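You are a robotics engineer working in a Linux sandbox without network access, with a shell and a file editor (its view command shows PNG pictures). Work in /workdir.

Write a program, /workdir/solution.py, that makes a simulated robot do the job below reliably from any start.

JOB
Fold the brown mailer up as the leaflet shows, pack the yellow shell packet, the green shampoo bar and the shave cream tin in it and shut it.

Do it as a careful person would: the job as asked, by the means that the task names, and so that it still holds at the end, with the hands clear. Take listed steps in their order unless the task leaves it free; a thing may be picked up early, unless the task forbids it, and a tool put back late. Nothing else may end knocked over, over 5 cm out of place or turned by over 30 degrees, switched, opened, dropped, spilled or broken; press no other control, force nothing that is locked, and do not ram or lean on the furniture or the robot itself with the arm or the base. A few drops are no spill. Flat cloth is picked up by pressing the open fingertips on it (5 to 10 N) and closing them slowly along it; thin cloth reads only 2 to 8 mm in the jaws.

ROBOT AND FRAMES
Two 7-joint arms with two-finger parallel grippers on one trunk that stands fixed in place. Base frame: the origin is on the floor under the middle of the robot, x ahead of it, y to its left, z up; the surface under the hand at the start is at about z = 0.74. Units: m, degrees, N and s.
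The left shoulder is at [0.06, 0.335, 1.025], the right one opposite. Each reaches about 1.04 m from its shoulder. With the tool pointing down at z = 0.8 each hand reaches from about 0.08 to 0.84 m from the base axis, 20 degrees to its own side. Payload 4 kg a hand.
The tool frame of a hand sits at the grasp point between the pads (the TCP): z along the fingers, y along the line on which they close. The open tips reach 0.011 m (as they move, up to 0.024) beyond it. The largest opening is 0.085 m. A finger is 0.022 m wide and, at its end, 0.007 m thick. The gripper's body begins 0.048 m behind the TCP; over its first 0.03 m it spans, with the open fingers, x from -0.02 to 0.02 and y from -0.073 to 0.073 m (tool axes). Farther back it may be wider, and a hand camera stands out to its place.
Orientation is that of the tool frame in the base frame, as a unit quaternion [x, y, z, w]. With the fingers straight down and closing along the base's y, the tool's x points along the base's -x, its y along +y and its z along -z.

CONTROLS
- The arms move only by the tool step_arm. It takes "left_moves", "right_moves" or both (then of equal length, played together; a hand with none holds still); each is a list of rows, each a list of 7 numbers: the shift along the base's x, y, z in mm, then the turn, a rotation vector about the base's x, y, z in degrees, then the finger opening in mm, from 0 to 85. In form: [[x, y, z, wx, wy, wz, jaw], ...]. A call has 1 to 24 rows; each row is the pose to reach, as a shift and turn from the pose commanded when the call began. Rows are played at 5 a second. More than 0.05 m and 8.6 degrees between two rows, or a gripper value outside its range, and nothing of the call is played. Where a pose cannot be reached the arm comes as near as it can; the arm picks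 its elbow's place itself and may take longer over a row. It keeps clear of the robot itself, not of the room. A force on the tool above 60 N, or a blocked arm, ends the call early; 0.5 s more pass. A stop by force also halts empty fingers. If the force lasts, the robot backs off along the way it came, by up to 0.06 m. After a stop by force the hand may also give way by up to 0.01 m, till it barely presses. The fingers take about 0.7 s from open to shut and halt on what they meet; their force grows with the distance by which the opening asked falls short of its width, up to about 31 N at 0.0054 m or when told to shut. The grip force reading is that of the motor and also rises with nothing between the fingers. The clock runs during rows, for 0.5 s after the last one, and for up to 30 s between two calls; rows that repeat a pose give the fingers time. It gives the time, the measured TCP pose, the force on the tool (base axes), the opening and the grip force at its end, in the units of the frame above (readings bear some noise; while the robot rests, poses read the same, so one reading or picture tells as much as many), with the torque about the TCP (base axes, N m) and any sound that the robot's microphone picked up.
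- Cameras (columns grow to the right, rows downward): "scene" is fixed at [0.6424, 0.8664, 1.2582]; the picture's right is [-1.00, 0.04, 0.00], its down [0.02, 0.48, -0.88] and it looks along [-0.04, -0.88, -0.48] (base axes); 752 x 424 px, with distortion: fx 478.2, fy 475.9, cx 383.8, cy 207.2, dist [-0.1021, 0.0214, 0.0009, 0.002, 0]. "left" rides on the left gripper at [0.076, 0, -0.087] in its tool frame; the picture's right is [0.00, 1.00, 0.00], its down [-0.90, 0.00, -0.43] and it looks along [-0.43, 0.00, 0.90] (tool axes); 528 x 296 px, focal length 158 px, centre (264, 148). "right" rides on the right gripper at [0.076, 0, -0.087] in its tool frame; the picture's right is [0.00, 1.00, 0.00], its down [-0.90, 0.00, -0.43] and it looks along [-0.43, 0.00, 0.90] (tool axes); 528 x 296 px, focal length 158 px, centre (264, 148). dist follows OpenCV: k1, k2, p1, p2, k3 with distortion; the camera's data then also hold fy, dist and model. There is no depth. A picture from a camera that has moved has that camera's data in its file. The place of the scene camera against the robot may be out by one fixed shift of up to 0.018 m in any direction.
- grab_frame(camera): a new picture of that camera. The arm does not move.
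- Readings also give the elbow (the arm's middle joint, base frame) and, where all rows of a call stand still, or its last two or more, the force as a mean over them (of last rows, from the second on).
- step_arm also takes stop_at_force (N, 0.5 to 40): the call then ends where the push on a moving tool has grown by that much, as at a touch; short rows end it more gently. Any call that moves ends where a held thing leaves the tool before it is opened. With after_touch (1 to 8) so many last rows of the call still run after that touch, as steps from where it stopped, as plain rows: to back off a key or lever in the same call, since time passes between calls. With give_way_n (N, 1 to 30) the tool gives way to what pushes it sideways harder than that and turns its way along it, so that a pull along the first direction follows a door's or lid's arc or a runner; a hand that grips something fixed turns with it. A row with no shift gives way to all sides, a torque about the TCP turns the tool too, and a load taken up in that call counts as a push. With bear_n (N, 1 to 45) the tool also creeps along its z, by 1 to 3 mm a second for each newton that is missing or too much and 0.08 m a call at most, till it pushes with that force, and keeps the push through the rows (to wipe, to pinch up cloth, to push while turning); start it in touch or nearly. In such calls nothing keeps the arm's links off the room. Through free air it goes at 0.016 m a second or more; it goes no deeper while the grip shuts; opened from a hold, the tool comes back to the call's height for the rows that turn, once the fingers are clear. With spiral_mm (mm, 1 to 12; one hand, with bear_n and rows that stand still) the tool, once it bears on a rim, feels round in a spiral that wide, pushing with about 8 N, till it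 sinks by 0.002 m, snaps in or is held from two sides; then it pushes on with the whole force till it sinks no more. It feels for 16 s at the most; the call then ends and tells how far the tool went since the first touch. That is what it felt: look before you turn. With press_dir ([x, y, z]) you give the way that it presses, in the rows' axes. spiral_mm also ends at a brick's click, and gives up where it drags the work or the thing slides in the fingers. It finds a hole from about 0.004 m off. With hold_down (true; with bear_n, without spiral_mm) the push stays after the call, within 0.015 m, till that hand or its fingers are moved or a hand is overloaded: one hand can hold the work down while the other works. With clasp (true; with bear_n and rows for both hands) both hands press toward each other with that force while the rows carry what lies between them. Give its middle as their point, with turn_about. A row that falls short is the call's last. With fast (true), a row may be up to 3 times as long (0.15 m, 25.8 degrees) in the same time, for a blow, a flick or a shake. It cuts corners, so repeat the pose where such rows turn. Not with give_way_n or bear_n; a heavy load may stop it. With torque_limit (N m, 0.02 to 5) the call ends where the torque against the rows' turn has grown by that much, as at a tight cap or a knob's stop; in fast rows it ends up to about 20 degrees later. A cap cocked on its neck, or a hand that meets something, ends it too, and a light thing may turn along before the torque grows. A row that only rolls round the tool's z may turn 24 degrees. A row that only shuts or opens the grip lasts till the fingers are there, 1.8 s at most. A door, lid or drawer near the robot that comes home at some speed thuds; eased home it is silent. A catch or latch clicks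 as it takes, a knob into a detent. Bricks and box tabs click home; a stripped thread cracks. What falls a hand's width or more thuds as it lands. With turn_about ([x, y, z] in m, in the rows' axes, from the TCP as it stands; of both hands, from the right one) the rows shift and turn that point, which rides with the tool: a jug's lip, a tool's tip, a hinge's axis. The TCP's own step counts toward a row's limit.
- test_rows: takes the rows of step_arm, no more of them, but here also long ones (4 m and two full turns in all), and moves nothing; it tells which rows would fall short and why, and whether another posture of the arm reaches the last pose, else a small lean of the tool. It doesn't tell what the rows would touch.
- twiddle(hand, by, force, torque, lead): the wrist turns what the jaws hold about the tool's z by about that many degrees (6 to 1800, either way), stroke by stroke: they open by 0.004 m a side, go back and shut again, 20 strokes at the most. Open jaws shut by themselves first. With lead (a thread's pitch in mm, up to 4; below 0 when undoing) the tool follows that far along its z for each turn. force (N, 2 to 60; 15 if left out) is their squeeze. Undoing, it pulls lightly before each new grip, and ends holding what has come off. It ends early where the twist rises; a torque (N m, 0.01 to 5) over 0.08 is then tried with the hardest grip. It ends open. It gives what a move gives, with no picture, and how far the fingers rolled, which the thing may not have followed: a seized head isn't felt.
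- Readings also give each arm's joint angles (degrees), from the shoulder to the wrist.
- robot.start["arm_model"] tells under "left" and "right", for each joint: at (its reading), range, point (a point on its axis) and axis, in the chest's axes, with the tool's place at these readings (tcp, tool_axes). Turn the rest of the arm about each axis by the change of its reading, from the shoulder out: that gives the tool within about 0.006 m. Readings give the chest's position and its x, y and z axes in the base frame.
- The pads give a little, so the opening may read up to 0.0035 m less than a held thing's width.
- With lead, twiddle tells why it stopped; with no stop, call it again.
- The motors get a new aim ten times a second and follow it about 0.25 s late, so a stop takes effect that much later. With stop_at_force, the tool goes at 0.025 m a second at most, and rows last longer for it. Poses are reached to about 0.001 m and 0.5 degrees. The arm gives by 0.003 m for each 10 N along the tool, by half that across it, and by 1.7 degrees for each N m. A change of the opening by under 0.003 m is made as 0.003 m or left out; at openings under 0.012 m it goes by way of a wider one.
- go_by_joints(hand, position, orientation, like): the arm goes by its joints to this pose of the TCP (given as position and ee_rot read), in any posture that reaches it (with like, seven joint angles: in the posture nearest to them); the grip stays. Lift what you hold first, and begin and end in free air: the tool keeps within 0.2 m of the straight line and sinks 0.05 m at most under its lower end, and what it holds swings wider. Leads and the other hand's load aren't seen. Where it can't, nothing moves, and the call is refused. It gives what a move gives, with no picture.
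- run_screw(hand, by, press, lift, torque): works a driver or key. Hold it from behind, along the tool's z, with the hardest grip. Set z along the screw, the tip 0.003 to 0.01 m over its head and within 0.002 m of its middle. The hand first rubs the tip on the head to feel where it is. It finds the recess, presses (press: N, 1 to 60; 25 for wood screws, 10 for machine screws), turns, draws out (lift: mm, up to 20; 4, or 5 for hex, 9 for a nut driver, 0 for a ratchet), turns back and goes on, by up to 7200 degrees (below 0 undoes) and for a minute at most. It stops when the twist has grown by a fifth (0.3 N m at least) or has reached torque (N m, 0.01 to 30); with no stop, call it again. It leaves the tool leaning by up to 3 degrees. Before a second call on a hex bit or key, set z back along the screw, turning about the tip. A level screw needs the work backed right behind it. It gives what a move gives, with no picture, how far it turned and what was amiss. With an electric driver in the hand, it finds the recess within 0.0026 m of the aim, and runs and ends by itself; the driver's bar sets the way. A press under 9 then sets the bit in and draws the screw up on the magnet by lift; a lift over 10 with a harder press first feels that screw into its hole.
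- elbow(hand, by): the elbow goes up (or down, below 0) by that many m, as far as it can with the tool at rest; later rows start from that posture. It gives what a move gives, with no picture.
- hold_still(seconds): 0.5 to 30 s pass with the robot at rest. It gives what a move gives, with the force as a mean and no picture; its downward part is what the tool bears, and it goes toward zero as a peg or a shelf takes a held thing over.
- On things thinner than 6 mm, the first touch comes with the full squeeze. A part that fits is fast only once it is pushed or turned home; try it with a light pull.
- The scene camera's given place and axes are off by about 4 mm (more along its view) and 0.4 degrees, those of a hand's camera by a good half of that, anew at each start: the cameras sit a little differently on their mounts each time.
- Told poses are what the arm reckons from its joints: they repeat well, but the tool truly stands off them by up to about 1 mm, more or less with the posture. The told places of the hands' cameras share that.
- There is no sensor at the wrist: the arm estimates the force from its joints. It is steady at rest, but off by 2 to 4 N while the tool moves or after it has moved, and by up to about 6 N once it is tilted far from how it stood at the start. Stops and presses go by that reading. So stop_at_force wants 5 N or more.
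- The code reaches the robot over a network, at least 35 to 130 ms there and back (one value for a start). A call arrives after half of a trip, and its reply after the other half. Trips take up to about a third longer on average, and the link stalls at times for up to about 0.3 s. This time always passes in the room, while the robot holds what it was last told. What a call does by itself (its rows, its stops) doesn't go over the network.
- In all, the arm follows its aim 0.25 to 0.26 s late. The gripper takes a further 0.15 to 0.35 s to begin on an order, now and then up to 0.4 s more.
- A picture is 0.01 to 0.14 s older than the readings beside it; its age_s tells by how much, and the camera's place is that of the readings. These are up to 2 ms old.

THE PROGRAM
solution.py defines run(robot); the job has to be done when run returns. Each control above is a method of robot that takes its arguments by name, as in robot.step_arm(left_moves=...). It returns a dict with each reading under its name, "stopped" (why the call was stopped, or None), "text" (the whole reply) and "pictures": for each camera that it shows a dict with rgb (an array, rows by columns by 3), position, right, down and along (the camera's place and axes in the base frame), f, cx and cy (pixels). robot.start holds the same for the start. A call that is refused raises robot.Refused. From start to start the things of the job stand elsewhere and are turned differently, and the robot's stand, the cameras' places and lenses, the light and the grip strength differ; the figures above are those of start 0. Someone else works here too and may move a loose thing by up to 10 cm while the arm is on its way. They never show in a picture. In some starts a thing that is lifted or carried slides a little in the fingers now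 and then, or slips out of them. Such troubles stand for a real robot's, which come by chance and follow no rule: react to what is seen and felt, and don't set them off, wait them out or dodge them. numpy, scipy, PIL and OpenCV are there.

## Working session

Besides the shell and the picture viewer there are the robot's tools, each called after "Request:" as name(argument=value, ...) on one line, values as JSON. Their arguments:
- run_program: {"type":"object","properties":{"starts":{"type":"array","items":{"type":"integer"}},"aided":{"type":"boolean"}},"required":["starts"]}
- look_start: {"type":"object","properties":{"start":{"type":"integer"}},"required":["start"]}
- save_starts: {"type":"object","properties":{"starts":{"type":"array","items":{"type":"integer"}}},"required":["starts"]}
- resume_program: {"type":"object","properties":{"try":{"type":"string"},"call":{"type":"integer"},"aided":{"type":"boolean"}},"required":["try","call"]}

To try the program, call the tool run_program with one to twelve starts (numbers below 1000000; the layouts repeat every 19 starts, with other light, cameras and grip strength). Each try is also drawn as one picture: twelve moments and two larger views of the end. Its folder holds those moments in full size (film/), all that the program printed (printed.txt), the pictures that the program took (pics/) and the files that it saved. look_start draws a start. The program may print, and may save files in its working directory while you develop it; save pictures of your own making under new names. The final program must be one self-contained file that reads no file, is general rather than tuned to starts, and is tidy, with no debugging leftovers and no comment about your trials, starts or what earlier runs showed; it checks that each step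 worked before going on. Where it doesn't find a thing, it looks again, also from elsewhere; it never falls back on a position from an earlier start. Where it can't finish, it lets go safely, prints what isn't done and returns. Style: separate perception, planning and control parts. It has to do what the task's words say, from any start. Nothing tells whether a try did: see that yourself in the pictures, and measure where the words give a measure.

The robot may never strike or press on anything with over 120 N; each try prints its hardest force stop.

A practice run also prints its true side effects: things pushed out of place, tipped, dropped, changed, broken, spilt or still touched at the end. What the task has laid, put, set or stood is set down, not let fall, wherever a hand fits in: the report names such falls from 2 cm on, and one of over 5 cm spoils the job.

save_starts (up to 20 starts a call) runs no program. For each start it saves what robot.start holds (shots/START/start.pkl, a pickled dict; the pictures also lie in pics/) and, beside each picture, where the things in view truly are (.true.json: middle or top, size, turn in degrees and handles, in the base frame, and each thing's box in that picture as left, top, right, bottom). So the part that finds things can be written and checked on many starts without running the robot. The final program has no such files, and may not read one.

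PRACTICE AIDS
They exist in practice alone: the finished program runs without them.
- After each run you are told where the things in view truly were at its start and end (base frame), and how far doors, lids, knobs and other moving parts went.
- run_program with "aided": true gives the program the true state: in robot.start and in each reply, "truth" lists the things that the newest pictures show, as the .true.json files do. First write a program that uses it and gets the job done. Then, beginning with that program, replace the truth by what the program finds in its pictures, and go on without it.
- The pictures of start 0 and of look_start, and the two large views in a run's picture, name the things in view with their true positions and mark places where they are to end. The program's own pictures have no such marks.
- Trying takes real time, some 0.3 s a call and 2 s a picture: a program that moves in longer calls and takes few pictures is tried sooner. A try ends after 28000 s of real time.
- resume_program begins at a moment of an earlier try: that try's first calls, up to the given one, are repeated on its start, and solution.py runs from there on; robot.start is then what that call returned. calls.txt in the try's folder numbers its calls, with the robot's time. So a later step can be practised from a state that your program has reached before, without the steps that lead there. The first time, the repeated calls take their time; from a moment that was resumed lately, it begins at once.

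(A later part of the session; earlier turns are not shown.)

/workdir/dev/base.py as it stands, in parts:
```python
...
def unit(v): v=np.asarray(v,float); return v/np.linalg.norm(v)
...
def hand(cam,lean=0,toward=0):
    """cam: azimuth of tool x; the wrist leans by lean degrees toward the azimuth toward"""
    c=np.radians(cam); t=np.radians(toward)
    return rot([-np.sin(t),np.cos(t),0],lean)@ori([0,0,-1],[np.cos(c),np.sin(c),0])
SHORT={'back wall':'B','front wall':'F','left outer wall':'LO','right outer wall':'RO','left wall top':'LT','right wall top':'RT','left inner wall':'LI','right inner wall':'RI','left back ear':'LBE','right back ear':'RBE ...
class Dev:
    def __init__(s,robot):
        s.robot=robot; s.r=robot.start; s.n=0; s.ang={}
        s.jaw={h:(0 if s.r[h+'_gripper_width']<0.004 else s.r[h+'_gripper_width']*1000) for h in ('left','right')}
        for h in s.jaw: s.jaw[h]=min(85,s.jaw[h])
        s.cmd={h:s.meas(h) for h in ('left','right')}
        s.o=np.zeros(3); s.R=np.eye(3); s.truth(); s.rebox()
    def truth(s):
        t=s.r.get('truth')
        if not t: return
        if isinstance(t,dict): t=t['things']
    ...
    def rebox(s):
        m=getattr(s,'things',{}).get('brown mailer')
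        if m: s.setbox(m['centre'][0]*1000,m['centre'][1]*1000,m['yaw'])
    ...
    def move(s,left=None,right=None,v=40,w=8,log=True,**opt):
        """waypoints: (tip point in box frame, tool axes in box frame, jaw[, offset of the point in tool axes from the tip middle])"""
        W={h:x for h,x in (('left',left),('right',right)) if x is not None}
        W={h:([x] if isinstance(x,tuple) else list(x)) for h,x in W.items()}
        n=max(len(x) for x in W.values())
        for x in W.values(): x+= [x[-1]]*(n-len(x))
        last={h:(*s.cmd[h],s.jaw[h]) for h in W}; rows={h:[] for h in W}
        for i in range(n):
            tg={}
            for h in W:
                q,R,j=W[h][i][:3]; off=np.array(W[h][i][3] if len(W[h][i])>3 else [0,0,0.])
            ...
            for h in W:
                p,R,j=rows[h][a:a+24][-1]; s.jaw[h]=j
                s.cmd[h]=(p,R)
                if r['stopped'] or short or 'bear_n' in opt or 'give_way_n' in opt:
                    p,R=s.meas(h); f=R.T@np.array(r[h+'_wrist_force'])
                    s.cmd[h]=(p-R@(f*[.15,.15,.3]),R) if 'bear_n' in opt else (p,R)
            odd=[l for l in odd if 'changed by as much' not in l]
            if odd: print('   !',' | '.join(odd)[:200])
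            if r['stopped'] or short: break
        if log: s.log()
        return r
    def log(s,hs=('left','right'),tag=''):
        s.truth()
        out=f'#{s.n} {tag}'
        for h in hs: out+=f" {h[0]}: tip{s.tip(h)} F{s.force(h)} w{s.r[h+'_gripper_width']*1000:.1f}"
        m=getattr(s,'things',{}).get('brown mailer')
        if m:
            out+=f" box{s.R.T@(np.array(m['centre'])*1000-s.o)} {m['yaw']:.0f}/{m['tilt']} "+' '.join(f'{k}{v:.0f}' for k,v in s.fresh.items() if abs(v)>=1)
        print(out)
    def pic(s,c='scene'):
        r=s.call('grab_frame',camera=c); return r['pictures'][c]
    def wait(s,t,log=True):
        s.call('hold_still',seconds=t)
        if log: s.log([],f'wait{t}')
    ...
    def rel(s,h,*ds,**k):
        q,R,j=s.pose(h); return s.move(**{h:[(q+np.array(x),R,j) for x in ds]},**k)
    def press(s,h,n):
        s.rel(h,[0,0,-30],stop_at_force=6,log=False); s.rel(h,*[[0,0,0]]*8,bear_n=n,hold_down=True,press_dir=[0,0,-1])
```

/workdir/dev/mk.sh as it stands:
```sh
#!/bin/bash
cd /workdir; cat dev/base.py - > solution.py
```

Request:
resume_program(try="008_start0", call=7, aided=true)

```text
start 0: the program ran to its end; ended at 51 s after 21 calls; force stops 0; side effects: kit box is still touched; picture: runs/010_start0/film.png
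truly, at the start (base frame, m): brown mailer middle [0.491, 0.156, 0.741], turned -88.0 degrees; yellow shell packet middle [0.552, -0.39, 0.756], turned 145.0 degrees; brown mailer inside top [0.495, 0.156, 0.743], turned -88.0 degrees; green shampoo bar middle [0.599, -0.325, 0.756], turned 145.0 degrees; shave cream tin middle [0.645, -0.26, 0.756], turned 145.0 degrees; brown goods board middle [0.599, -0.325, 0.744], turned 145.0 degrees; brown mailer back wall middle [0.585, 0.159, 0.741], turned to -0.0 degrees (shut 90.0, open 0.0); brown mailer front wall middle [0.396, 0.152, 0.741], turned to 0.0 degrees (shut 90.0, open 0.0); brown mailer left outer wall middle [0.485, 0.289, 0.741], turned to -0.0 degrees (shut 90.0, open 0.0); brown mailer left back ear middle [0.579, 0.28, 0.741], turned to 0.0 degrees (shut 90.0, open 0.0); brown mailer right outer wall middle [0.496, 0.022, 0.741], turned to -0.0 degrees (shut 90.0, open 0.0); brown mailer right back ear middle [0.588, 0.038, 0.741], turned to 0.0 degrees (shut 90.0, open 0.0); brown mailer lid middle [0.678, 0.163, 0.741], turned to -0.0 degrees (shut 90.0, open 0.0); brown mailer left front ear middle [0.393, 0.273, 0.741], turned to -0.0 degrees (shut 90.0, open 0.0); brown mailer left wall top middle [0.484, 0.328, 0.741], turned to 0.0 degrees (shut 90.0, open 0.0); brown mailer right front ear middle [0.402, 0.031, 0.741], turned to -0.0 degrees (shut 90.0, open 0.0)
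truly, at the end (base frame, m): brown mailer middle [0.494, 0.157, 0.741], turned -89.0 degrees; yellow shell packet middle [0.552, -0.39, 0.756], turned 145.0 degrees; brown mailer inside top [0.498, 0.157, 0.743], turned -89.0 degrees; green shampoo bar middle [0.599, -0.325, 0.756], turned 145.0 degrees; shave cream tin middle [0.645, -0.26, 0.756], turned 145.0 degrees; brown mailer right back ear middle [0.589, 0.038, 0.742], turned to 0.0 degrees (shut 90.0, open 0.0); brown mailer right outer wall middle [0.496, 0.023, 0.741], turned to 0.0 degrees (shut 90.0, open 0.0); brown mailer back wall middle [0.588, 0.159, 0.741], turned to 0.0 degrees (shut 90.0, open 0.0); brown mailer right wall top middle [0.497, -0.016, 0.742], turned to -0.0 degrees (shut 90.0, open 0.0); brown mailer left front ear middle [0.398, 0.277, 0.742], turned to 0.0 degrees (shut 90.0, open 0.0); brown mailer front wall middle [0.399, 0.155, 0.742], turned to 0.0 degrees (shut 90.0, open 0.0); brown mailer right inner wall middle [0.498, -0.054, 0.742], turned to -0.0 degrees (shut 90.0, open 0.0); brown mailer right front ear middle [0.403, 0.034, 0.742], turned to 0.0 degrees (shut 90.0, open 0.0); brown mailer right lid wing middle [0.683, 0.047, 0.742], turned to 0.0 degrees (shut 90.0, open 0.0); brown mailer lid middle [0.681, 0.161, 0.741], turned to -0.0 degrees (shut 90.0, open 0.0); brown mailer left outer wall middle [0.491, 0.291, 0.742], turned to -0.0 degrees (shut 90.0, open 0.0)
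truly, parts that move: brown mailer back wall turns from 90 (shut) to 0 (open) degrees: -0 at the start, -0 to -0 on the way, 0 at the end; brown mailer front wall turns from 90 (shut) to 0 (open) degrees: 0 at the start, 0 to 0 on the way, 0 at the end; brown mailer left outer wall turns from 90 (shut) to 0 (open) degrees: -0 at the start, -0 to -0 on the way, -0 at the end; brown mailer left back ear turns from 90 (shut) to 0 (open) degrees: 0 at the start, 0 to 0 on the way, 0 at the end; brown mailer right outer wall turns from 90 (shut) to 0 (open) degrees: -0 at the start, -0 to -0 on the way, 0 at the end; brown mailer right back ear turns from 90 (shut) to 0 (open) degrees: 0 at the start, 0 to 0 on the way, 0 at the end; brown mailer lid turns from 90 (shut) to 0 (open) degrees: -0 at the start, -0 to -0 on the way, -0 at the end; brown mailer left front ear turns from 90 (shut) to 0 (open) degrees: -0 at the start, -0 to -0 on the way, 0 at the end
#1  l: tip[ -74.8 -144.6    0.1] F[-0.6  0.3 -0.8] w0.0 r: tip[69.3 35.6  6.8] F[ 2.1 -5.2 20.6] w0.0 box[0. 0. 1.] -88/0 
#3  l: tip[ -74.2 -139.2    0.2] F[-0.6 -2.  -1.3] w0.0 r: tip[69.3 35.6  6.8] F[ 2.2 -5.1 20.6] w0.0 box[0. 0. 1.] -88/0 
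#4  l: tip[ -75.  -136.8   -0.2] F[-0.9 -1.3 -1.4] w0.0 r: tip[69.3 35.7  6.8] F[ 2.1 -5.2 20.4] w0.0 box[0. 0. 1.] -88/0 
#5  l: tip[ -75.2 -135.5   -0.2] F[-2.1 -3.6  0.2] w0.0 r: tip[69.3 35.8  6.8] F[ 2.3 -4.5 20.8] w0.0 box[0. 0. 1.] -88/0 
#6  l: tip[ -75.5 -133.5   -0.1] F[-2.9 -5.   0.3] w0.0 r: tip[69.3 36.   6.7] F[ 2.  -3.9 20.2] w0.0 box[0. 1. 1.] -88/0 
#7  l: tip[ -76.1 -132.2   -0.1] F[-2.7 -5.6 -1.1] w0.0 r: tip[69.2 36.4  6.8] F[ 1.5 -3.1 19.4] w0.0 box[-0.9  2.   1. ] -89/0 
#9  l: tip[ -74.4 -145.1   -3.8] F[-0.3 -1.7 -1. ] w0.0 r: tip[69.2 36.5  6.8] F[ 1.5 -3.1 19.8] w0.0 box[-0.9  2.   1. ] -89/0 
#10  l: tip[ -74.7 -138.6   -3.7] F[-0.8 -2.  -2.2] w0.0 r: tip[69.2 36.5  6.8] F[ 1.3 -2.8 19.3] w0.0 box[-0.9  2.   1. ] -89/0 
#11  l: tip[ -74.5 -137.2   -3.4] F[-0.3 -2.7 -1.3] w0.0 r: tip[69.2 36.5  6.8] F[ 1.5 -2.9 19.7] w0.0 box[-0.9  2.   1. ] -89/0 
#12  l: tip[ -74.7 -134.7   -3. ] F[ 1.  -3.1 -1.6] w0.0 r: tip[69.2 36.5  6.8] F[ 1.4 -3.  19.7] w0.0 box[-0.9  2.   1. ] -89/0 
#13  l: tip[ -74.9 -134.6   -3. ] F[-0.7 -5.  -1.8] w0.0 r: tip[69.2 36.5  6.8] F[ 1.4 -3.  19.5] w0.0 box[-0.9  2.   1. ] -89/0 
27.577959537506104 31.2
#15  l: tip[ -74.9 -130.5   14.5] F[-0.3 -2.  -0.9] w0.0 r: tip[69.1 36.6  6.8] F[ 1.5 -2.9 19.7] w0.0 box[-0.9  3.   1. ] -89/0 
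#16  l: tip[ -74.3 -123.7   30.4] F[-0.6 -1.1 -2.3] w0.0 r: tip[69.1 36.6  6.8] F[ 1.4 -2.9 19.6] w0.0 box[-0.9  3.   1. ] -89/0 
#18  l: tip[ -74.9 -113.7   44.8] F[-0.3 -1.3 -0.7] w0.0 r: tip[69.1 36.6  6.8] F[ 1.2 -2.7 19.8] w0.0 box[-0.9  3.   1. ] -89/0 
#19  l: tip[ -74.7 -137.4   71. ] F[-0.4 -0.7 -2.3] w0.0 r: tip[69.1 36.6  6.8] F[ 1.6 -2.8 20.2] w0.0 box[-0.9  3.   1. ] -89/0 
#20 wait2 box[-0.9  3.   1. ] -89/0 
#21 wait10 box[-0.9  3.   1. ] -89/0 
68.4106388092041 50.8
```

```bash
cd /workdir; cat > dev/last.sh <<'EOF'
#!/bin/bash
ls -d /workdir/runs/* | sort | tail -1
EOF
chmod +x dev/last.sh; python3 -c "
from PIL import Image; import glob
fs=sorted(glob.glob('$(dev/last.sh)/pics/*_left.png'))[1:]
W=Image.new('RGB',(400*len(fs),400))
for i,f in enumerate(fs): W.paste(Image.open(f).crop((224,130,304,210)).rotate(180).resize((400,400),Image.BICUBIC),(400*i,0))
W.save('tmp/a.png'); print(fs)"
```

```text
['/workdir/runs/010_start0/pics/021_left.png', '/workdir/runs/010_start0/pics/028_left.png', '/workdir/runs/010_start0/pics/032_left.png']
```

View /workdir/tmp/a.png

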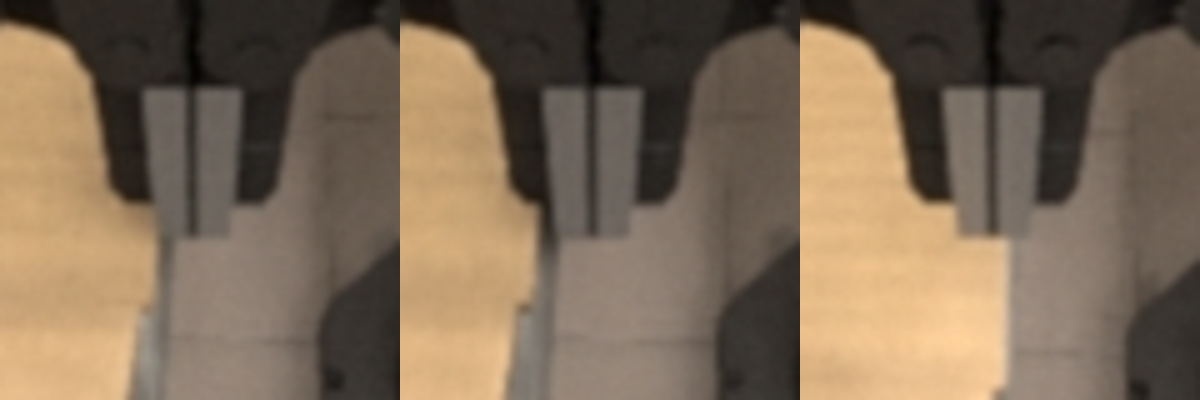

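```bash
cd /workdir
dev/mk.sh <<'EOF'
def run(robot):
    d=Dev(robot)
    HR=hand(90); HL=hand(180); x0=-80
    d.move(right=([70,35,60],hand(45),85),left=([-260,0,100],HL,0))
    d.move(right=([50,35,15],HR,85))
    d.press('right',25)
    def at(a,r=70,dz=0):
        a=np.radians(a); return [x0,-59-r*np.cos(a)-7-1.5*np.sin(a),1.5+r*np.sin(a)-1.5*np.cos(a)+dz]
    d.move(left=[([x0,-150,100],HL,0),([x0,-150,10],HL,0)],log=False)
    d.move(left=[([x0,-140,0.7],HL,0)])
    d.move(left=[(at(0,67,.7),HL,0)],v=2)
    d.move(left=[(at(a,67,.7),HL,0) for a in range(0,16,3)])
    d.move(left=[(at(a,67,.7),HL,0) for a in range(15,31,3)])
    d.move(left=[(at(a,67,.7),HL,0) for a in range(30,61,5)])
    d.move(left=[(at(60,90),HL,0)]); d.wait(1); d.wait(5)
    for top in (90,110,130,150):
        a0=max(10,d.ang['F']-15)
        d.move(left=[(at(a0,100),HL,0)]+[(at(a,60),HL,0) for a in np.linspace(a0,top,12)])
        if top==110: d.wait(5)
        d.move(left=[(at(a,60),HL,0) for a in np.linspace(top,top-60,6)]); d.wait(3)
EOF
```

```text
(no output)
```

Request:
resume_program(try="005_start0", call=3, aided=true)

```text
start 0: the program ran to its end; ended at 80 s after 26 calls; force stops 0; side effects: kit box is still touched; picture: runs/011_start0/film.png
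truly, at the start (base frame, m): brown mailer middle [0.491, 0.156, 0.741], turned -88.0 degrees; yellow shell packet middle [0.552, -0.39, 0.756], turned 145.0 degrees; brown mailer inside top [0.495, 0.156, 0.743], turned -88.0 degrees; green shampoo bar middle [0.599, -0.325, 0.756], turned 145.0 degrees; shave cream tin middle [0.645, -0.26, 0.756], turned 145.0 degrees; brown goods board middle [0.599, -0.325, 0.744], turned 145.0 degrees; brown mailer back wall middle [0.585, 0.159, 0.741], turned to -0.0 degrees (shut 90.0, open 0.0); brown mailer front wall middle [0.396, 0.152, 0.741], turned to 0.0 degrees (shut 90.0, open 0.0); brown mailer left outer wall middle [0.485, 0.289, 0.741], turned to -0.0 degrees (shut 90.0, open 0.0); brown mailer left back ear middle [0.579, 0.28, 0.741], turned to 0.0 degrees (shut 90.0, open 0.0); brown mailer right outer wall middle [0.496, 0.022, 0.741], turned to -0.0 degrees (shut 90.0, open 0.0); brown mailer right back ear middle [0.588, 0.038, 0.741], turned to 0.0 degrees (shut 90.0, open 0.0); brown mailer lid middle [0.678, 0.163, 0.741], turned to -0.0 degrees (shut 90.0, open 0.0); brown mailer left front ear middle [0.393, 0.273, 0.741], turned to -0.0 degrees (shut 90.0, open 0.0); brown mailer left wall top middle [0.484, 0.328, 0.741], turned to 0.0 degrees (shut 90.0, open 0.0); brown mailer right front ear middle [0.402, 0.031, 0.741], turned to -0.0 degrees (shut 90.0, open 0.0)
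truly, at the end (base frame, m): brown mailer middle [0.494, 0.158, 0.741], turned -88.0 degrees; yellow shell packet middle [0.552, -0.39, 0.756], turned 145.0 degrees; brown mailer inside top [0.498, 0.158, 0.743], turned -88.0 degrees; green shampoo bar middle [0.599, -0.325, 0.756], turned 145.0 degrees; shave cream tin middle [0.645, -0.26, 0.756], turned 145.0 degrees; brown mailer back wall middle [0.588, 0.161, 0.741], turned to 0.0 degrees (shut 90.0, open 0.0); brown mailer right outer wall middle [0.498, 0.024, 0.742], turned to 0.0 degrees (shut 90.0, open 0.0); brown mailer right back ear middle [0.591, 0.04, 0.742], turned to 0.0 degrees (shut 90.0, open 0.0); brown mailer left front ear middle [0.396, 0.276, 0.742], turned to -0.0 degrees (shut 90.0, open 0.0); brown mailer front wall middle [0.399, 0.155, 0.742], turned to 0.8 degrees (shut 90.0, open 0.0); brown mailer left outer wall middle [0.489, 0.292, 0.742], turned to -0.0 degrees (shut 90.0, open 0.0); brown mailer right wall top middle [0.5, -0.015, 0.742], turned to -0.0 degrees (shut 90.0, open 0.0); brown mailer left wall top middle [0.488, 0.331, 0.742], turned to -0.0 degrees (shut 90.0, open 0.0); brown mailer right front ear middle [0.405, 0.034, 0.742], turned to 0.0 degrees (shut 90.0, open 0.0); brown mailer lid middle [0.681, 0.165, 0.741], turned to -0.0 degrees (shut 90.0, open 0.0); brown mailer right inner wall middle [0.501, -0.053, 0.742], turned to -0.0 degrees (shut 90.0, open 0.0)
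truly, parts that move: brown mailer back wall turns from 90 (shut) to 0 (open) degrees: -0 at the start, -0 to -0 on the way, 0 at the end; brown mailer front wall turns from 90 (shut) to 0 (open) degrees: 0 at the start, 0 to 0.8 on the way, 0.8 at the end; brown mailer left outer wall turns from 90 (shut) to 0 (open) degrees: -0 at the start, -0 to -0 on the way, -0 at the end; brown mailer left back ear turns from 90 (shut) to 0 (open) degrees: 0 at the start, 0 to 0 on the way, 0 at the end; brown mailer right outer wall turns from 90 (shut) to 0 (open) degrees: -0 at the start, -0 to -0 on the way, 0 at the end; brown mailer right back ear turns from 90 (shut) to 0 (open) degrees: 0 at the start, 0 to 0 on the way, 0 at the end; brown mailer lid turns from 90 (shut) to 0 (open) degrees: -0 at the start, -0 to -0 on the way, -0 at the end; brown mailer left front ear turns from 90 (shut) to 0 (open) degrees: -0 at the start, -0 to -0 on the way, -0 at the end
#1  l: tip[-260.1   -0.1   98.8] F[ 0.1 -1.6 -2.5] w0.0 r: tip[69.4 34.3 59.2] F[ 0.1 -0.5  1.2] w84.7 box[0. 0. 1.] -88/0 
#2  l: tip[-260.    -0.    98.9] F[ 0.  -1.6 -2.3] w0.0 r: tip[49.8 33.9 13.7] F[-1.  -0.1  0.7] w84.7 box[0. 0. 1.] -88/0 
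#4  l: tip[-260.    -0.5   99.2] F[ 0.7 -2.  -1.8] w0.0 r: tip[48.3 35.9  2.4] F[ 4.8 -7.2 24.9] w85.5 box[-1.  1.  1.] -88/0 
#6  l: tip[ -79.8 -139.4    0.1] F[-0.2 -1.6 -1.1] w0.0 r: tip[48.3 36.   2.4] F[ 4.7 -7.2 25. ] w85.5 box[-1.  1.  1.] -88/0 
#7  l: tip[ -80.5 -133.8    0.6] F[-2.5 -3.3 -0.6] w0.0 r: tip[48.1 36.4  2.4] F[ 4.  -6.4 24.4] w85.5 box[-1.9  2.1  1. ] -88/0 
#8  l: tip[ -80.7 -131.4   16.6] F[-0.2 -1.  -2.1] w0.0 r: tip[48.  36.5  2.4] F[ 3.7 -6.2 24.5] w85.5 box[-1.9  2.1  1. ] -88/0 
#9  l: tip[ -80.6 -125.1   33.9] F[-0.6 -2.2 -1.4] w0.0 r: tip[48.  36.5  2.4] F[ 3.7 -6.1 24.4] w85.5 box[-1.9  2.1  1. ] -88/0 
#10  l: tip[ -80.4 -101.2   58.6] F[ 0.4 -0.4 -1.6] w0.0 r: tip[47.9 36.5  2.4] F[ 3.7 -6.  24.5] w85.5 box[-1.9  2.1  1. ] -88/0 
#11  l: tip[ -80.8 -112.6   77.6] F[-0.9  0.  -2.3] w0.0 r: tip[47.9 36.5  2.4] F[ 3.5 -5.9 24.2] w85.5 box[-1.9  2.1  1. ] -88/0 
#12 wait1 box[-1.9  2.1  1. ] -88/0 
#13 wait5 box[-1.9  2.1  1. ] -88/0 
#14  l: tip[-80.8 -67.8  60.1] F[ 0.2 -1.9 -2.5] w0.0 r: tip[47.8 36.7  2.4] F[ 3.4 -5.8 24.2] w85.5 box[-1.9  2.1  1. ] -88/0 
#15  l: tip[ -80.6 -119.2   28.9] F[ 0.2 -1.9 -1.4] w0.0 r: tip[47.8 36.7  2.4] F[ 3.3 -5.6 24.3] w85.5 box[-1.9  2.1  1. ] -88/0 
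#16 wait3 box[-1.9  2.1  1. ] -88/0 
#17  l: tip[-80.3 -47.3  57.3] F[-0.7 -1.3 -1.4] w0.0 r: tip[47.5 36.9  2.2] F[ 2.9 -5.5 24.2] w85.8 box[-1.9  2.1  1. ] -88/0 
#18 wait5 box[-1.9  2.1  1. ] -88/0 
#19  l: tip[ -80.3 -106.1   45.8] F[-0.3 -2.5 -1.1] w0.0 r: tip[47.5 37.   2.2] F[ 2.9 -5.2 24. ] w85.8 box[-1.9  2.1  1. ] -88/0 
#20 wait3 box[-1.9  2.1  1. ] -88/0 
#21  l: tip[-80.5 -28.2  47.8] F[ 0.4 -1.  -1. ] w0.0 r: tip[47.5 37.1  2.2] F[ 2.8 -5.2 24. ] w85.8 box[-1.9  2.1  1. ] -88/0 
#22  l: tip[-80.1 -88.2  56.8] F[-0.5 -1.7 -0.9] w0.0 r: tip[47.5 37.   2.2] F[ 2.7 -4.9 23.8] w85.8 box[-1.9  2.1  1. ] -88/0 
#23 wait3 box[-1.9  3.1  1. ] -88/0 
#24  l: tip[-80.7 -15.1  31.8] F[-0.6 -0.7 -0.7] w0.0 r: tip[47.5 37.3  2.3] F[ 2.7 -5.1 24. ] w85.8 box[-1.9  3.1  1. ] -88/0 
#25  l: tip[-80.1 -67.6  60.7] F[ 0.3 -0.8 -1.4] w0.0 r: tip[47.5 37.2  2.3] F[ 2.6 -4.7 23.8] w85.8 box[-1.9  3.1  1. ] -88/0 
#26 wait3 box[-1.9  3.1  1. ] -88/0
```

```bash
cd /workdir; python3 - <<'EOF'
s=open('dev/base.py').read()
s=s.replace("if log: s.log()","if log: s.log(list(W))")
s=s.replace("""        W={h:x for h,x in (('left'""","""        if 'press_dir' in opt: opt['press_dir']=[float(x) for x in s.R@unit(opt['press_dir'])]
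        W={h:x for h,x in (('left'""")
open('dev/base.py','w').write(s)
EOF
dev/mk.sh <<'EOF'
def run(robot):
    d=Dev(robot); d.rebox()
    HL=hand(180); x0=-80
    def at(a,r=70,dz=0):
        a=np.radians(a); return np.array([x0,-59-r*np.cos(a)-7-1.5*np.sin(a),1.5+r*np.sin(a)-1.5*np.cos(a)+dz])
    d.rel('left',*[[0,0,0]]*10,bear_n=9,press_dir=[0,1,0]); d.log(['right'])
    d.rel('left',*[at(a)-at(0) for a in range(0,16,2)],bear_n=9,press_dir=[0,1,0])
    if d.ang['F']<8: return
    d.rel('left',*[at(a)-at(14) for a in range(14,41,3)],bear_n=7,press_dir=[0,1,-.5])
    d.move(left=[(at(a,67,.7),HL,0) for a in range(40,61,5)])
    d.move(left=[(at(60,90),HL,0)]); d.wait(1); d.wait(5)
    for top in (90,110,130,150):
        a0=max(10,d.ang['F']-15)
        d.move(left=[(at(a0,100),HL,0)]+[(at(a,60),HL,0) for a in np.linspace(a0,top,12)])
        if top==110: d.wait(5)
        d.move(left=[(at(a,60),HL,0) for a in np.linspace(top,top-60,6)]); d.wait(3)
EOF
```

```text
(no output)
```

Request:
resume_program(try="011_start0", call=9, aided=true)

```text
start 0: the program ran to its end; ended at 28 s after 2 calls; force stops 0; side effects: kit box is still touched; picture: runs/012_start0/film.png
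truly, at the start (base frame, m): brown mailer middle [0.491, 0.156, 0.741], turned -88.0 degrees; yellow shell packet middle [0.552, -0.39, 0.756], turned 145.0 degrees; brown mailer inside top [0.495, 0.156, 0.743], turned -88.0 degrees; green shampoo bar middle [0.599, -0.325, 0.756], turned 145.0 degrees; shave cream tin middle [0.645, -0.26, 0.756], turned 145.0 degrees; brown goods board middle [0.599, -0.325, 0.744], turned 145.0 degrees; brown mailer back wall middle [0.585, 0.159, 0.741], turned to -0.0 degrees (shut 90.0, open 0.0); brown mailer front wall middle [0.396, 0.152, 0.741], turned to 0.0 degrees (shut 90.0, open 0.0); brown mailer left outer wall middle [0.485, 0.289, 0.741], turned to -0.0 degrees (shut 90.0, open 0.0); brown mailer left back ear middle [0.579, 0.28, 0.741], turned to 0.0 degrees (shut 90.0, open 0.0); brown mailer right outer wall middle [0.496, 0.022, 0.741], turned to -0.0 degrees (shut 90.0, open 0.0); brown mailer right back ear middle [0.588, 0.038, 0.741], turned to 0.0 degrees (shut 90.0, open 0.0); brown mailer lid middle [0.678, 0.163, 0.741], turned to -0.0 degrees (shut 90.0, open 0.0); brown mailer left front ear middle [0.393, 0.273, 0.741], turned to -0.0 degrees (shut 90.0, open 0.0); brown mailer left wall top middle [0.484, 0.328, 0.741], turned to 0.0 degrees (shut 90.0, open 0.0); brown mailer right front ear middle [0.402, 0.031, 0.741], turned to -0.0 degrees (shut 90.0, open 0.0)
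truly, at the end (base frame, m): brown mailer middle [0.497, 0.159, 0.741], turned -89.0 degrees; yellow shell packet middle [0.552, -0.39, 0.756], turned 145.0 degrees; brown mailer inside top [0.501, 0.159, 0.743], turned -89.0 degrees; green shampoo bar middle [0.599, -0.325, 0.756], turned 145.0 degrees; shave cream tin middle [0.645, -0.26, 0.756], turned 145.0 degrees; brown mailer left front ear middle [0.402, 0.279, 0.742], turned to 0.0 degrees (shut 90.0, open 0.0); brown mailer back wall middle [0.592, 0.16, 0.741], turned to 0.0 degrees (shut 90.0, open 0.0); brown mailer front wall middle [0.403, 0.157, 0.742], turned to 0.0 degrees (shut 90.0, open 0.0); brown mailer right outer wall middle [0.499, 0.025, 0.742], turned to 0.0 degrees (shut 90.0, open 0.0); brown mailer right back ear middle [0.592, 0.039, 0.742], turned to 0.0 degrees (shut 90.0, open 0.0); brown mailer right wall top middle [0.5, -0.014, 0.742], turned to -0.0 degrees (shut 90.0, open 0.0); brown mailer left outer wall middle [0.495, 0.293, 0.742], turned to 0.0 degrees (shut 90.0, open 0.0); brown mailer right front ear middle [0.406, 0.036, 0.742], turned to 0.0 degrees (shut 90.0, open 0.0); brown mailer lid middle [0.685, 0.162, 0.741], turned to -0.0 degrees (shut 90.0, open 0.0); brown mailer left wall top middle [0.494, 0.332, 0.742], turned to -0.0 degrees (shut 90.0, open 0.0); brown mailer right inner wall middle [0.5, -0.052, 0.742], turned to -0.0 degrees (shut 90.0, open 0.0)
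truly, parts that move: brown mailer back wall turns from 90 (shut) to 0 (open) degrees: -0 at the start, -0 to -0 on the way, 0 at the end; brown mailer front wall turns from 90 (shut) to 0 (open) degrees: 0 at the start, 0 to 0 on the way, 0 at the end; brown mailer left outer wall turns from 90 (shut) to 0 (open) degrees: -0 at the start, -0 to -0 on the way, 0 at the end; brown mailer left back ear turns from 90 (shut) to 0 (open) degrees: 0 at the start, 0 to 0 on the way, 0 at the end; brown mailer right outer wall turns from 90 (shut) to 0 (open) degrees: -0 at the start, -0 to -0 on the way, 0 at the end; brown mailer right back ear turns from 90 (shut) to 0 (open) degrees: 0 at the start, 0 to 0 on the way, 0 at the end; brown mailer lid turns from 90 (shut) to 0 (open) degrees: -0 at the start, -0 to -0 on the way, -0 at the end; brown mailer left front ear turns from 90 (shut) to 0 (open) degrees: -0 at the start, -0 to -0 on the way, 0 at the end
#1  l: tip[ -80.2 -131.6   -0.1] F[-4.  -8.  -0.1] w0.0 box[-0.9  3.   1. ] -88/0 
#1  r: tip[49.1 37.   2.3] F[ 2.9 -4.5 23.7] w85.5 box[-0.9  3.   1. ] -88/0 
#2  l: tip[ -79.3 -119.6   17.1] F[-1.7 -1.7 -1.8] w0.0 box[-1.8  5.1  1. ] -89/0
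```

```bash
cd /workdir; dev/mk.sh <<'EOF'
def run(robot):
    d=Dev(robot); d.rebox()
    HL=hand(90); x0=-80
    def at(a,r=70,dz=0):
        a=np.radians(a); return np.array([x0,-59-r*np.cos(a)-11-1.5*np.sin(a),1.5+r*np.sin(a)-1.5*np.cos(a)+dz])
    d.move(left=[([x0,-160,10],hand(180),0),([x0,-160,10],HL,0),([x0,-145,0.7],HL,0)])
    d.rel('left',*[[0,0,0]]*10,bear_n=8,press_dir=[0,1,0])
    d.rel('left',*[at(a)-at(0) for a in range(0,16,2)],bear_n=8,press_dir=[0,1,0])
    if d.ang['F']<8:
        HL=hand(180,8,270); off=[0,0,0]
        s=1 if HL[1,1]<0 else -1
        off=[0,s*42.5,0]
        d.move(left=[([x0,-160,30],hand(90),85),([x0,-140,30],HL,85,off),([x0,-135,1.5],HL,85,off)])
        d.rel('left',*[[0,0,0]]*10,bear_n=8,press_dir=[0,1,0])
        d.rel('left',*[at(a)-at(0) for a in range(0,16,2)],bear_n=8,press_dir=[0,1,0])
        return
    d.rel('left',*[at(a)-at(14) for a in range(14,41,3)],bear_n=6,press_dir=[0,1,-.5])
    d.move(left=[(at(a,67,.7),HL,0) for a in range(40,61,5)])
    d.move(left=[(at(60,90),HL,0)]); d.wait(1); d.wait(5)
    for top in (90,110,130,150):
        a0=max(10,d.ang['F']-15)
        d.move(left=[(at(a0,100),HL,0)]+[(at(a,60),HL,0) for a in np.linspace(a0,top,12)])
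        if top==110: d.wait(5)
        d.move(left=[(at(a,60),HL,0) for a in np.linspace(top,top-60,6)]); d.wait(3)
EOF
```

```text
(no output)
```

Request:
resume_program(try="011_start0", call=9, aided=true)

```text
start 0: the program ran to its end; ended at 40 s after 6 calls; force stops 0; side effects: kit box is still touched; picture: runs/013_start0/film.png
truly, at the start (base frame, m): brown mailer middle [0.491, 0.156, 0.741], turned -88.0 degrees; yellow shell packet middle [0.552, -0.39, 0.756], turned 145.0 degrees; brown mailer inside top [0.495, 0.156, 0.743], turned -88.0 degrees; green shampoo bar middle [0.599, -0.325, 0.756], turned 145.0 degrees; shave cream tin middle [0.645, -0.26, 0.756], turned 145.0 degrees; brown goods board middle [0.599, -0.325, 0.744], turned 145.0 degrees; brown mailer back wall middle [0.585, 0.159, 0.741], turned to -0.0 degrees (shut 90.0, open 0.0); brown mailer front wall middle [0.396, 0.152, 0.741], turned to 0.0 degrees (shut 90.0, open 0.0); brown mailer left outer wall middle [0.485, 0.289, 0.741], turned to -0.0 degrees (shut 90.0, open 0.0); brown mailer left back ear middle [0.579, 0.28, 0.741], turned to 0.0 degrees (shut 90.0, open 0.0); brown mailer right outer wall middle [0.496, 0.022, 0.741], turned to -0.0 degrees (shut 90.0, open 0.0); brown mailer right back ear middle [0.588, 0.038, 0.741], turned to 0.0 degrees (shut 90.0, open 0.0); brown mailer lid middle [0.678, 0.163, 0.741], turned to -0.0 degrees (shut 90.0, open 0.0); brown mailer left front ear middle [0.393, 0.273, 0.741], turned to -0.0 degrees (shut 90.0, open 0.0); brown mailer left wall top middle [0.484, 0.328, 0.741], turned to 0.0 degrees (shut 90.0, open 0.0); brown mailer right front ear middle [0.402, 0.031, 0.741], turned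 to -0.0 degrees (shut 90.0, open 0.0)
truly, at the end (base frame, m): brown mailer middle [0.497, 0.159, 0.741], turned -89.0 degrees; yellow shell packet middle [0.552, -0.39, 0.756], turned 145.0 degrees; brown mailer inside top [0.501, 0.159, 0.743], turned -89.0 degrees; green shampoo bar middle [0.599, -0.325, 0.756], turned 145.0 degrees; shave cream tin middle [0.645, -0.26, 0.756], turned 145.0 degrees; brown mailer left front ear middle [0.402, 0.279, 0.742], turned to 0.0 degrees (shut 90.0, open 0.0); brown mailer back wall middle [0.591, 0.161, 0.741], turned to 0.0 degrees (shut 90.0, open 0.0); brown mailer front wall middle [0.402, 0.158, 0.742], turned to -0.0 degrees (shut 90.0, open 0.0); brown mailer right outer wall middle [0.498, 0.025, 0.742], turned to 0.0 degrees (shut 90.0, open 0.0); brown mailer right back ear middle [0.591, 0.039, 0.742], turned to 0.0 degrees (shut 90.0, open 0.0); brown mailer left outer wall middle [0.495, 0.293, 0.742], turned to -0.0 degrees (shut 90.0, open 0.0); brown mailer left wall top middle [0.494, 0.332, 0.742], turned to 0.0 degrees (shut 90.0, open 0.0); brown mailer right wall top middle [0.499, -0.013, 0.742], turned to -0.0 degrees (shut 90.0, open 0.0); brown mailer right front ear middle [0.405, 0.037, 0.742], turned to 0.0 degrees (shut 90.0, open 0.0); brown mailer left inner wall middle [0.494, 0.37, 0.742], turned to -0.0 degrees (shut 90.0, open 0.0); brown mailer lid middle [0.684, 0.162, 0.742], turned to -0.0 degrees (shut 90.0, open 0.0)
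truly, parts that move: brown mailer back wall turns from 90 (shut) to 0 (open) degrees: -0 at the start, -0 to -0 on the way, 0 at the end; brown mailer front wall turns from 90 (shut) to 0 (open) degrees: 0 at the start, 0 to 0.8 on the way, -0 at the end; brown mailer left outer wall turns from 90 (shut) to 0 (open) degrees: -0 at the start, -0 to -0 on the way, -0 at the end; brown mailer left back ear turns from 90 (shut) to 0 (open) degrees: 0 at the start, 0 to 0 on the way, 0 at the end; brown mailer right outer wall turns from 90 (shut) to 0 (open) degrees: -0 at the start, -0 to -0 on the way, 0 at the end; brown mailer right back ear turns from 90 (shut) to 0 (open) degrees: 0 at the start, 0 to 0 on the way, 0 at the end; brown mailer lid turns from 90 (shut) to 0 (open) degrees: -0 at the start, -0 to -0 on the way, -0 at the end; brown mailer left front ear turns from 90 (shut) to 0 (open) degrees: -0 at the start, -0 to -0 on the way, 0 at the end
#1  l: tip[ -80.1 -145.1    0.4] F[-0.3 -0.8 -3.2] w0.0 box[0. 0. 1.] -88/0 
#2  l: tip[ -81.4 -135.5   -0. ] F[-1.8 -7.1 -0.3] w0.0 box[-1.9  4.1  1. ] -89/0 
#3  l: tip[ -80.2 -122.6   17.1] F[ 0.9 -0.5 -0.4] w0.0 box[-1.8  5.1  1. ] -89/0 
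#4  l: tip[-79.5 -93.4   8. ] F[-0.5 -1.  -2.5] w85.1 box[-1.8  5.1  1. ] -89/0 
#5  l: tip[-79.3 -75.9   9. ] F[ 0.1 -3.4  2.6] w85.1 box[-1.8  5.1  1. ] -89/0 
#6  l: tip[-79.9 -57.5  25.1] F[-0.9 -0.1 -0.7] w85.1 box[-1.8  5.1  1. ] -89/0
```

```bash
cd /workdir; dev/mk.sh <<'EOF'
def run(robot):
    d=Dev(robot); d.rebox()
    d.move(left=[([-80,-200,40],hand(180),0)],log=False)
    d.rel('right',*[[0,-4*i,0] for i in range(1,11)],bear_n=10,press_dir=[0,0,-1])
    d.rel('right',*[[0,0,0]]*8,bear_n=25,hold_down=True,press_dir=[0,0,-1])
    d.rebox()
    x0=-70
    def at(a,r,lean):
        # upper corner of the finger end touches the outer face at radius r
        a=np.radians(a); 
        return ([x0,-59-r*np.cos(a)-1.5*np.sin(a),1.5+r*np.sin(a)-1.5*np.cos(a)],hand(90,lean,270),0,[11,0,0])
    d.move(left=[([x0,-170,40],hand(90),0),([x0,-160,0],hand(90,50,270),0,[11,0,0]),([x0,-140,-12],hand(90,50,270),0,[11,0,0]),([x0,-122,-12],hand(90,50,270),0,[11,0,0])])
    for a in (0,5,10,20,30): d.move(left=[at(a,64,50)],v=3)
    d.move(left=[at(0,64,50)],v=5)
    for top in (60,90,110,130):
        a0=max(0,d.ang['F']-5)
        d.move(left=[at(a,64,max(20,50-a/3)) for a in np.linspace(a0,top,12)])
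        if top==110: d.wait(5)
        d.move(left=[at(a,64,max(20,50-a/3)) for a in np.linspace(top,top-60,8)]); d.wait(2)
    d.pic()
EOF
```

```text
(no output)
```

Request:
resume_program(try="011_start0", call=9, aided=true)

```text
start 0: the program ran to its end; ended at 66 s after 24 calls; force stops 0; side effects: kit box is still touched; picture: runs/014_start0/film.png
truly, at the start (base frame, m): brown mailer middle [0.491, 0.156, 0.741], turned -88.0 degrees; yellow shell packet middle [0.552, -0.39, 0.756], turned 145.0 degrees; brown mailer inside top [0.495, 0.156, 0.743], turned -88.0 degrees; green shampoo bar middle [0.599, -0.325, 0.756], turned 145.0 degrees; shave cream tin middle [0.645, -0.26, 0.756], turned 145.0 degrees; brown goods board middle [0.599, -0.325, 0.744], turned 145.0 degrees; brown mailer back wall middle [0.585, 0.159, 0.741], turned to -0.0 degrees (shut 90.0, open 0.0); brown mailer front wall middle [0.396, 0.152, 0.741], turned to 0.0 degrees (shut 90.0, open 0.0); brown mailer left outer wall middle [0.485, 0.289, 0.741], turned to -0.0 degrees (shut 90.0, open 0.0); brown mailer left back ear middle [0.579, 0.28, 0.741], turned to 0.0 degrees (shut 90.0, open 0.0); brown mailer right outer wall middle [0.496, 0.022, 0.741], turned to -0.0 degrees (shut 90.0, open 0.0); brown mailer right back ear middle [0.588, 0.038, 0.741], turned to 0.0 degrees (shut 90.0, open 0.0); brown mailer lid middle [0.678, 0.163, 0.741], turned to -0.0 degrees (shut 90.0, open 0.0); brown mailer left front ear middle [0.393, 0.273, 0.741], turned to -0.0 degrees (shut 90.0, open 0.0); brown mailer left wall top middle [0.484, 0.328, 0.741], turned to 0.0 degrees (shut 90.0, open 0.0); brown mailer right front ear middle [0.402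, 0.031, 0.741], turned to -0.0 degrees (shut 90.0, open 0.0)
truly, at the end (base frame, m): brown mailer middle [0.459, 0.157, 0.741], turned -88.0 degrees; yellow shell packet middle [0.552, -0.39, 0.756], turned 145.0 degrees; brown mailer inside top [0.463, 0.158, 0.743], turned -88.0 degrees; green shampoo bar middle [0.599, -0.325, 0.756], turned 145.0 degrees; shave cream tin middle [0.645, -0.26, 0.756], turned 145.0 degrees; brown mailer back wall middle [0.554, 0.16, 0.741], turned to 0.0 degrees (shut 90.0, open 0.0); brown mailer right outer wall middle [0.463, 0.024, 0.741], turned to 0.0 degrees (shut 90.0, open 0.0); brown mailer right back ear middle [0.556, 0.039, 0.742], turned to 0.0 degrees (shut 90.0, open 0.0); brown mailer left front ear middle [0.362, 0.276, 0.742], turned to -0.0 degrees (shut 90.0, open 0.0); brown mailer front wall middle [0.365, 0.155, 0.742], turned to 0.0 degrees (shut 90.0, open 0.0); brown mailer right wall top middle [0.464, -0.015, 0.742], turned to -0.0 degrees (shut 90.0, open 0.0); brown mailer left outer wall middle [0.455, 0.291, 0.742], turned to -0.0 degrees (shut 90.0, open 0.0); brown mailer right front ear middle [0.369, 0.033, 0.742], turned to 0.0 degrees (shut 90.0, open 0.0); brown mailer left wall top middle [0.454, 0.33, 0.742], turned to 0.0 degrees (shut 90.0, open 0.0); brown mailer lid middle [0.646, 0.163, 0.741], turned to -0.0 degrees (shut 90.0, open 0.0); brown mailer right inner wall middle [0.465, -0.054, 0.742], turned to -0.0 degrees (shut 90.0, open 0.0)
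truly, parts that move: brown mailer back wall turns from 90 (shut) to 0 (open) degrees: -0 at the start, -0 to -0 on the way, 0 at the end; brown mailer front wall turns from 90 (shut) to 0 (open) degrees: 0 at the start, 0 to 0 on the way, 0 at the end; brown mailer left outer wall turns from 90 (shut) to 0 (open) degrees: -0 at the start, -0 to -0 on the way, -0 at the end; brown mailer left back ear turns from 90 (shut) to 0 (open) degrees: 0 at the start, 0 to 0 on the way, 0 at the end; brown mailer right outer wall turns from 90 (shut) to 0 (open) degrees: -0 at the start, -0 to -0 on the way, 0 at the end; brown mailer right back ear turns from 90 (shut) to 0 (open) degrees: 0 at the start, 0 to 0 on the way, 0 at the end; brown mailer lid turns from 90 (shut) to 0 (open) degrees: -0 at the start, -0 to -0 on the way, -0 at the end; brown mailer left front ear turns from 90 (shut) to 0 (open) degrees: -0 at the start, -0 to -0 on the way, -0 at the end
0.7 -2.7 -2.5] w0.0 box[0. 0. 1.] -88/0 
   ! left hand out of reach, approached as far as the arm can: row 1 (row 1: joint 4 at its end (1 is at the shoulder); short by 0.003 m and 4.0 degrees)
#9  l: tip[ -69.1 -165.9   33. ] F[-0.7 -2.5 -2.5] w0.0 box[0. 0. 1.] -88/0 
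   ! left hand out of reach, approached as far as the arm can: row 1 (row 1: joint 4 at its end (1 is at the shoulder); short by 0.005 m and 4.0 degrees)
#10  l: tip[ -69.1 -165.9   33. ] F[-1.  -2.5 -2.5] w0.0 box[0. 0. 1.] -88/0 
   ! left hand out of reach, approached as far as the arm can: row 1 (row 1: joint 4 at its end (1 is at the shoulder); short by 0.009 m and 7.0 degrees)
#11  l: tip[ -69.1 -165.8   33.1] F[-0.8 -2.3 -2.6] w0.0 box[0. 0. 1.] -88/0 
   ! left hand out of reach, approached as far as the arm can: row 1 (row 1: joint 4 at its end (1 is at the shoulder); short by 0.017 m and 7.0 degrees)
#12  l: tip[ -68.9 -164.2   33.4] F[-0.2 -0.4 -2. ] w0.0 box[0. 0. 1.] -88/0 
#13 wait2 box[0. 0. 1.] -88/0 
   ! left hand out of reach, approached as far as the arm can: row 1 (row 1: joint 4 at its end (1 is at the shoulder); short by 0.009 m and 7.0 degrees)
#14  l: tip[ -68.9 -164.1   33.5] F[-0.1 -0.5 -2.2] w0.0 box[0. 0. 1.] -88/0 
   ! left hand out of reach, approached as far as the arm can: row 5 (row 5: joint 4 at its end (1 is at the shoulder); short by 0.011 m and 3.0 degrees)
#15  l: tip[-69.5 -80.2  61.4] F[-1.7 -1.4 -1.1] w0.0 box[0. 0. 1.] -88/0 
#16 wait2 box[0. 0. 1.] -88/0 
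   ! left hand out of reach, approached as far as the arm can: row 1 (row 1: joint 4 at its end (1 is at the shoulder); short by 0.025 m and 7.0 degrees)
#17  l: tip[-69.4 -80.6  61. ] F[-1.4 -1.6 -0.8] w0.0 box[0. 0. 1.] -88/0 
#18 wait5 box[0. 0. 1.] -88/0 
   ! left hand out of reach, approached as far as the arm can: row 5 (row 5: joint 4 at its end (1 is at the shoulder); short by 0.009 m and 2.0 degrees)
#19  l: tip[-70.1 -78.7  60.6] F[ 0.5 -1.9 -1.9] w0.0 box[0. 0. 1.] -88/0 
#20 wait2 box[0. 0. 1.] -88/0 
   ! left hand out of reach, approached as far as the arm can: row 1 (row 1: joint 4 at its end (1 is at the shoulder); short by 0.024 m and 7.0 degrees)
#21  l: tip[-70.3 -78.5  60.5] F[ 0.4 -1.7 -1.8] w0.0 box[0. 0. 1.] -88/0 
   ! left hand out of reach, approached as far as the arm can: row 8 (row 8: joint 4 at its end (1 is at the shoulder); short by 0.005 m and 1.0 degrees)
#22  l: tip[-69.7 -79.2  60.5] F[-0.1 -0.2 -1.6] w0.0 box[0. 0. 1.] -88/0 
#23 wait2 box[0. 0. 1.] -88/0
```

```bash
cd /workdir
python3 - <<'EOF'
s=open('dev/base.py').read()
s=s.replace("if r['stopped'] or short: break","if short and s.strict: s.log(); raise SystemExit('short')\n            if r['stopped'] or short: break")
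s=s.replace("class Dev:\n","class Dev:\n    strict=True\n")
s=s.replace("raise SystemExit('short')","raise RuntimeError('short')")
open('dev/base.py','w').write(s)
EOF
dev/mk.sh <<'EOF'
def run(robot):
    d=Dev(robot); d.rebox()
    d.rel('left',[2,0,0],v=2)
    d.rel('left',[3,0,10],v=2)
    d.rel('left',[4,0,10],v=2)
    d.rel('left',[5,0,10],v=2)
    if d.ang['LI']+d.ang['LT']+d.ang['LO']<15: return
    d.rel('left',[6,0,10],v=2)
    d.rel('left',[8,0,10],v=2)
    d.rel('left',[10,0,10],v=2)
    d.rel('left',[12,0,10],v=2)
    d.pic()
    d.rel('left',[-70,0,0]); d.wait(3)
    def at(a,r,lean):
        a=np.radians(a); 
        return ([-98.3-r*np.cos(a)-1.5*np.sin(a),0,1.5+r*np.sin(a)-1.5*np.cos(a)],hand(180,lean,180),0,[-11,0,0])
    d.pic()
EOF
```

```text
(no output)
```

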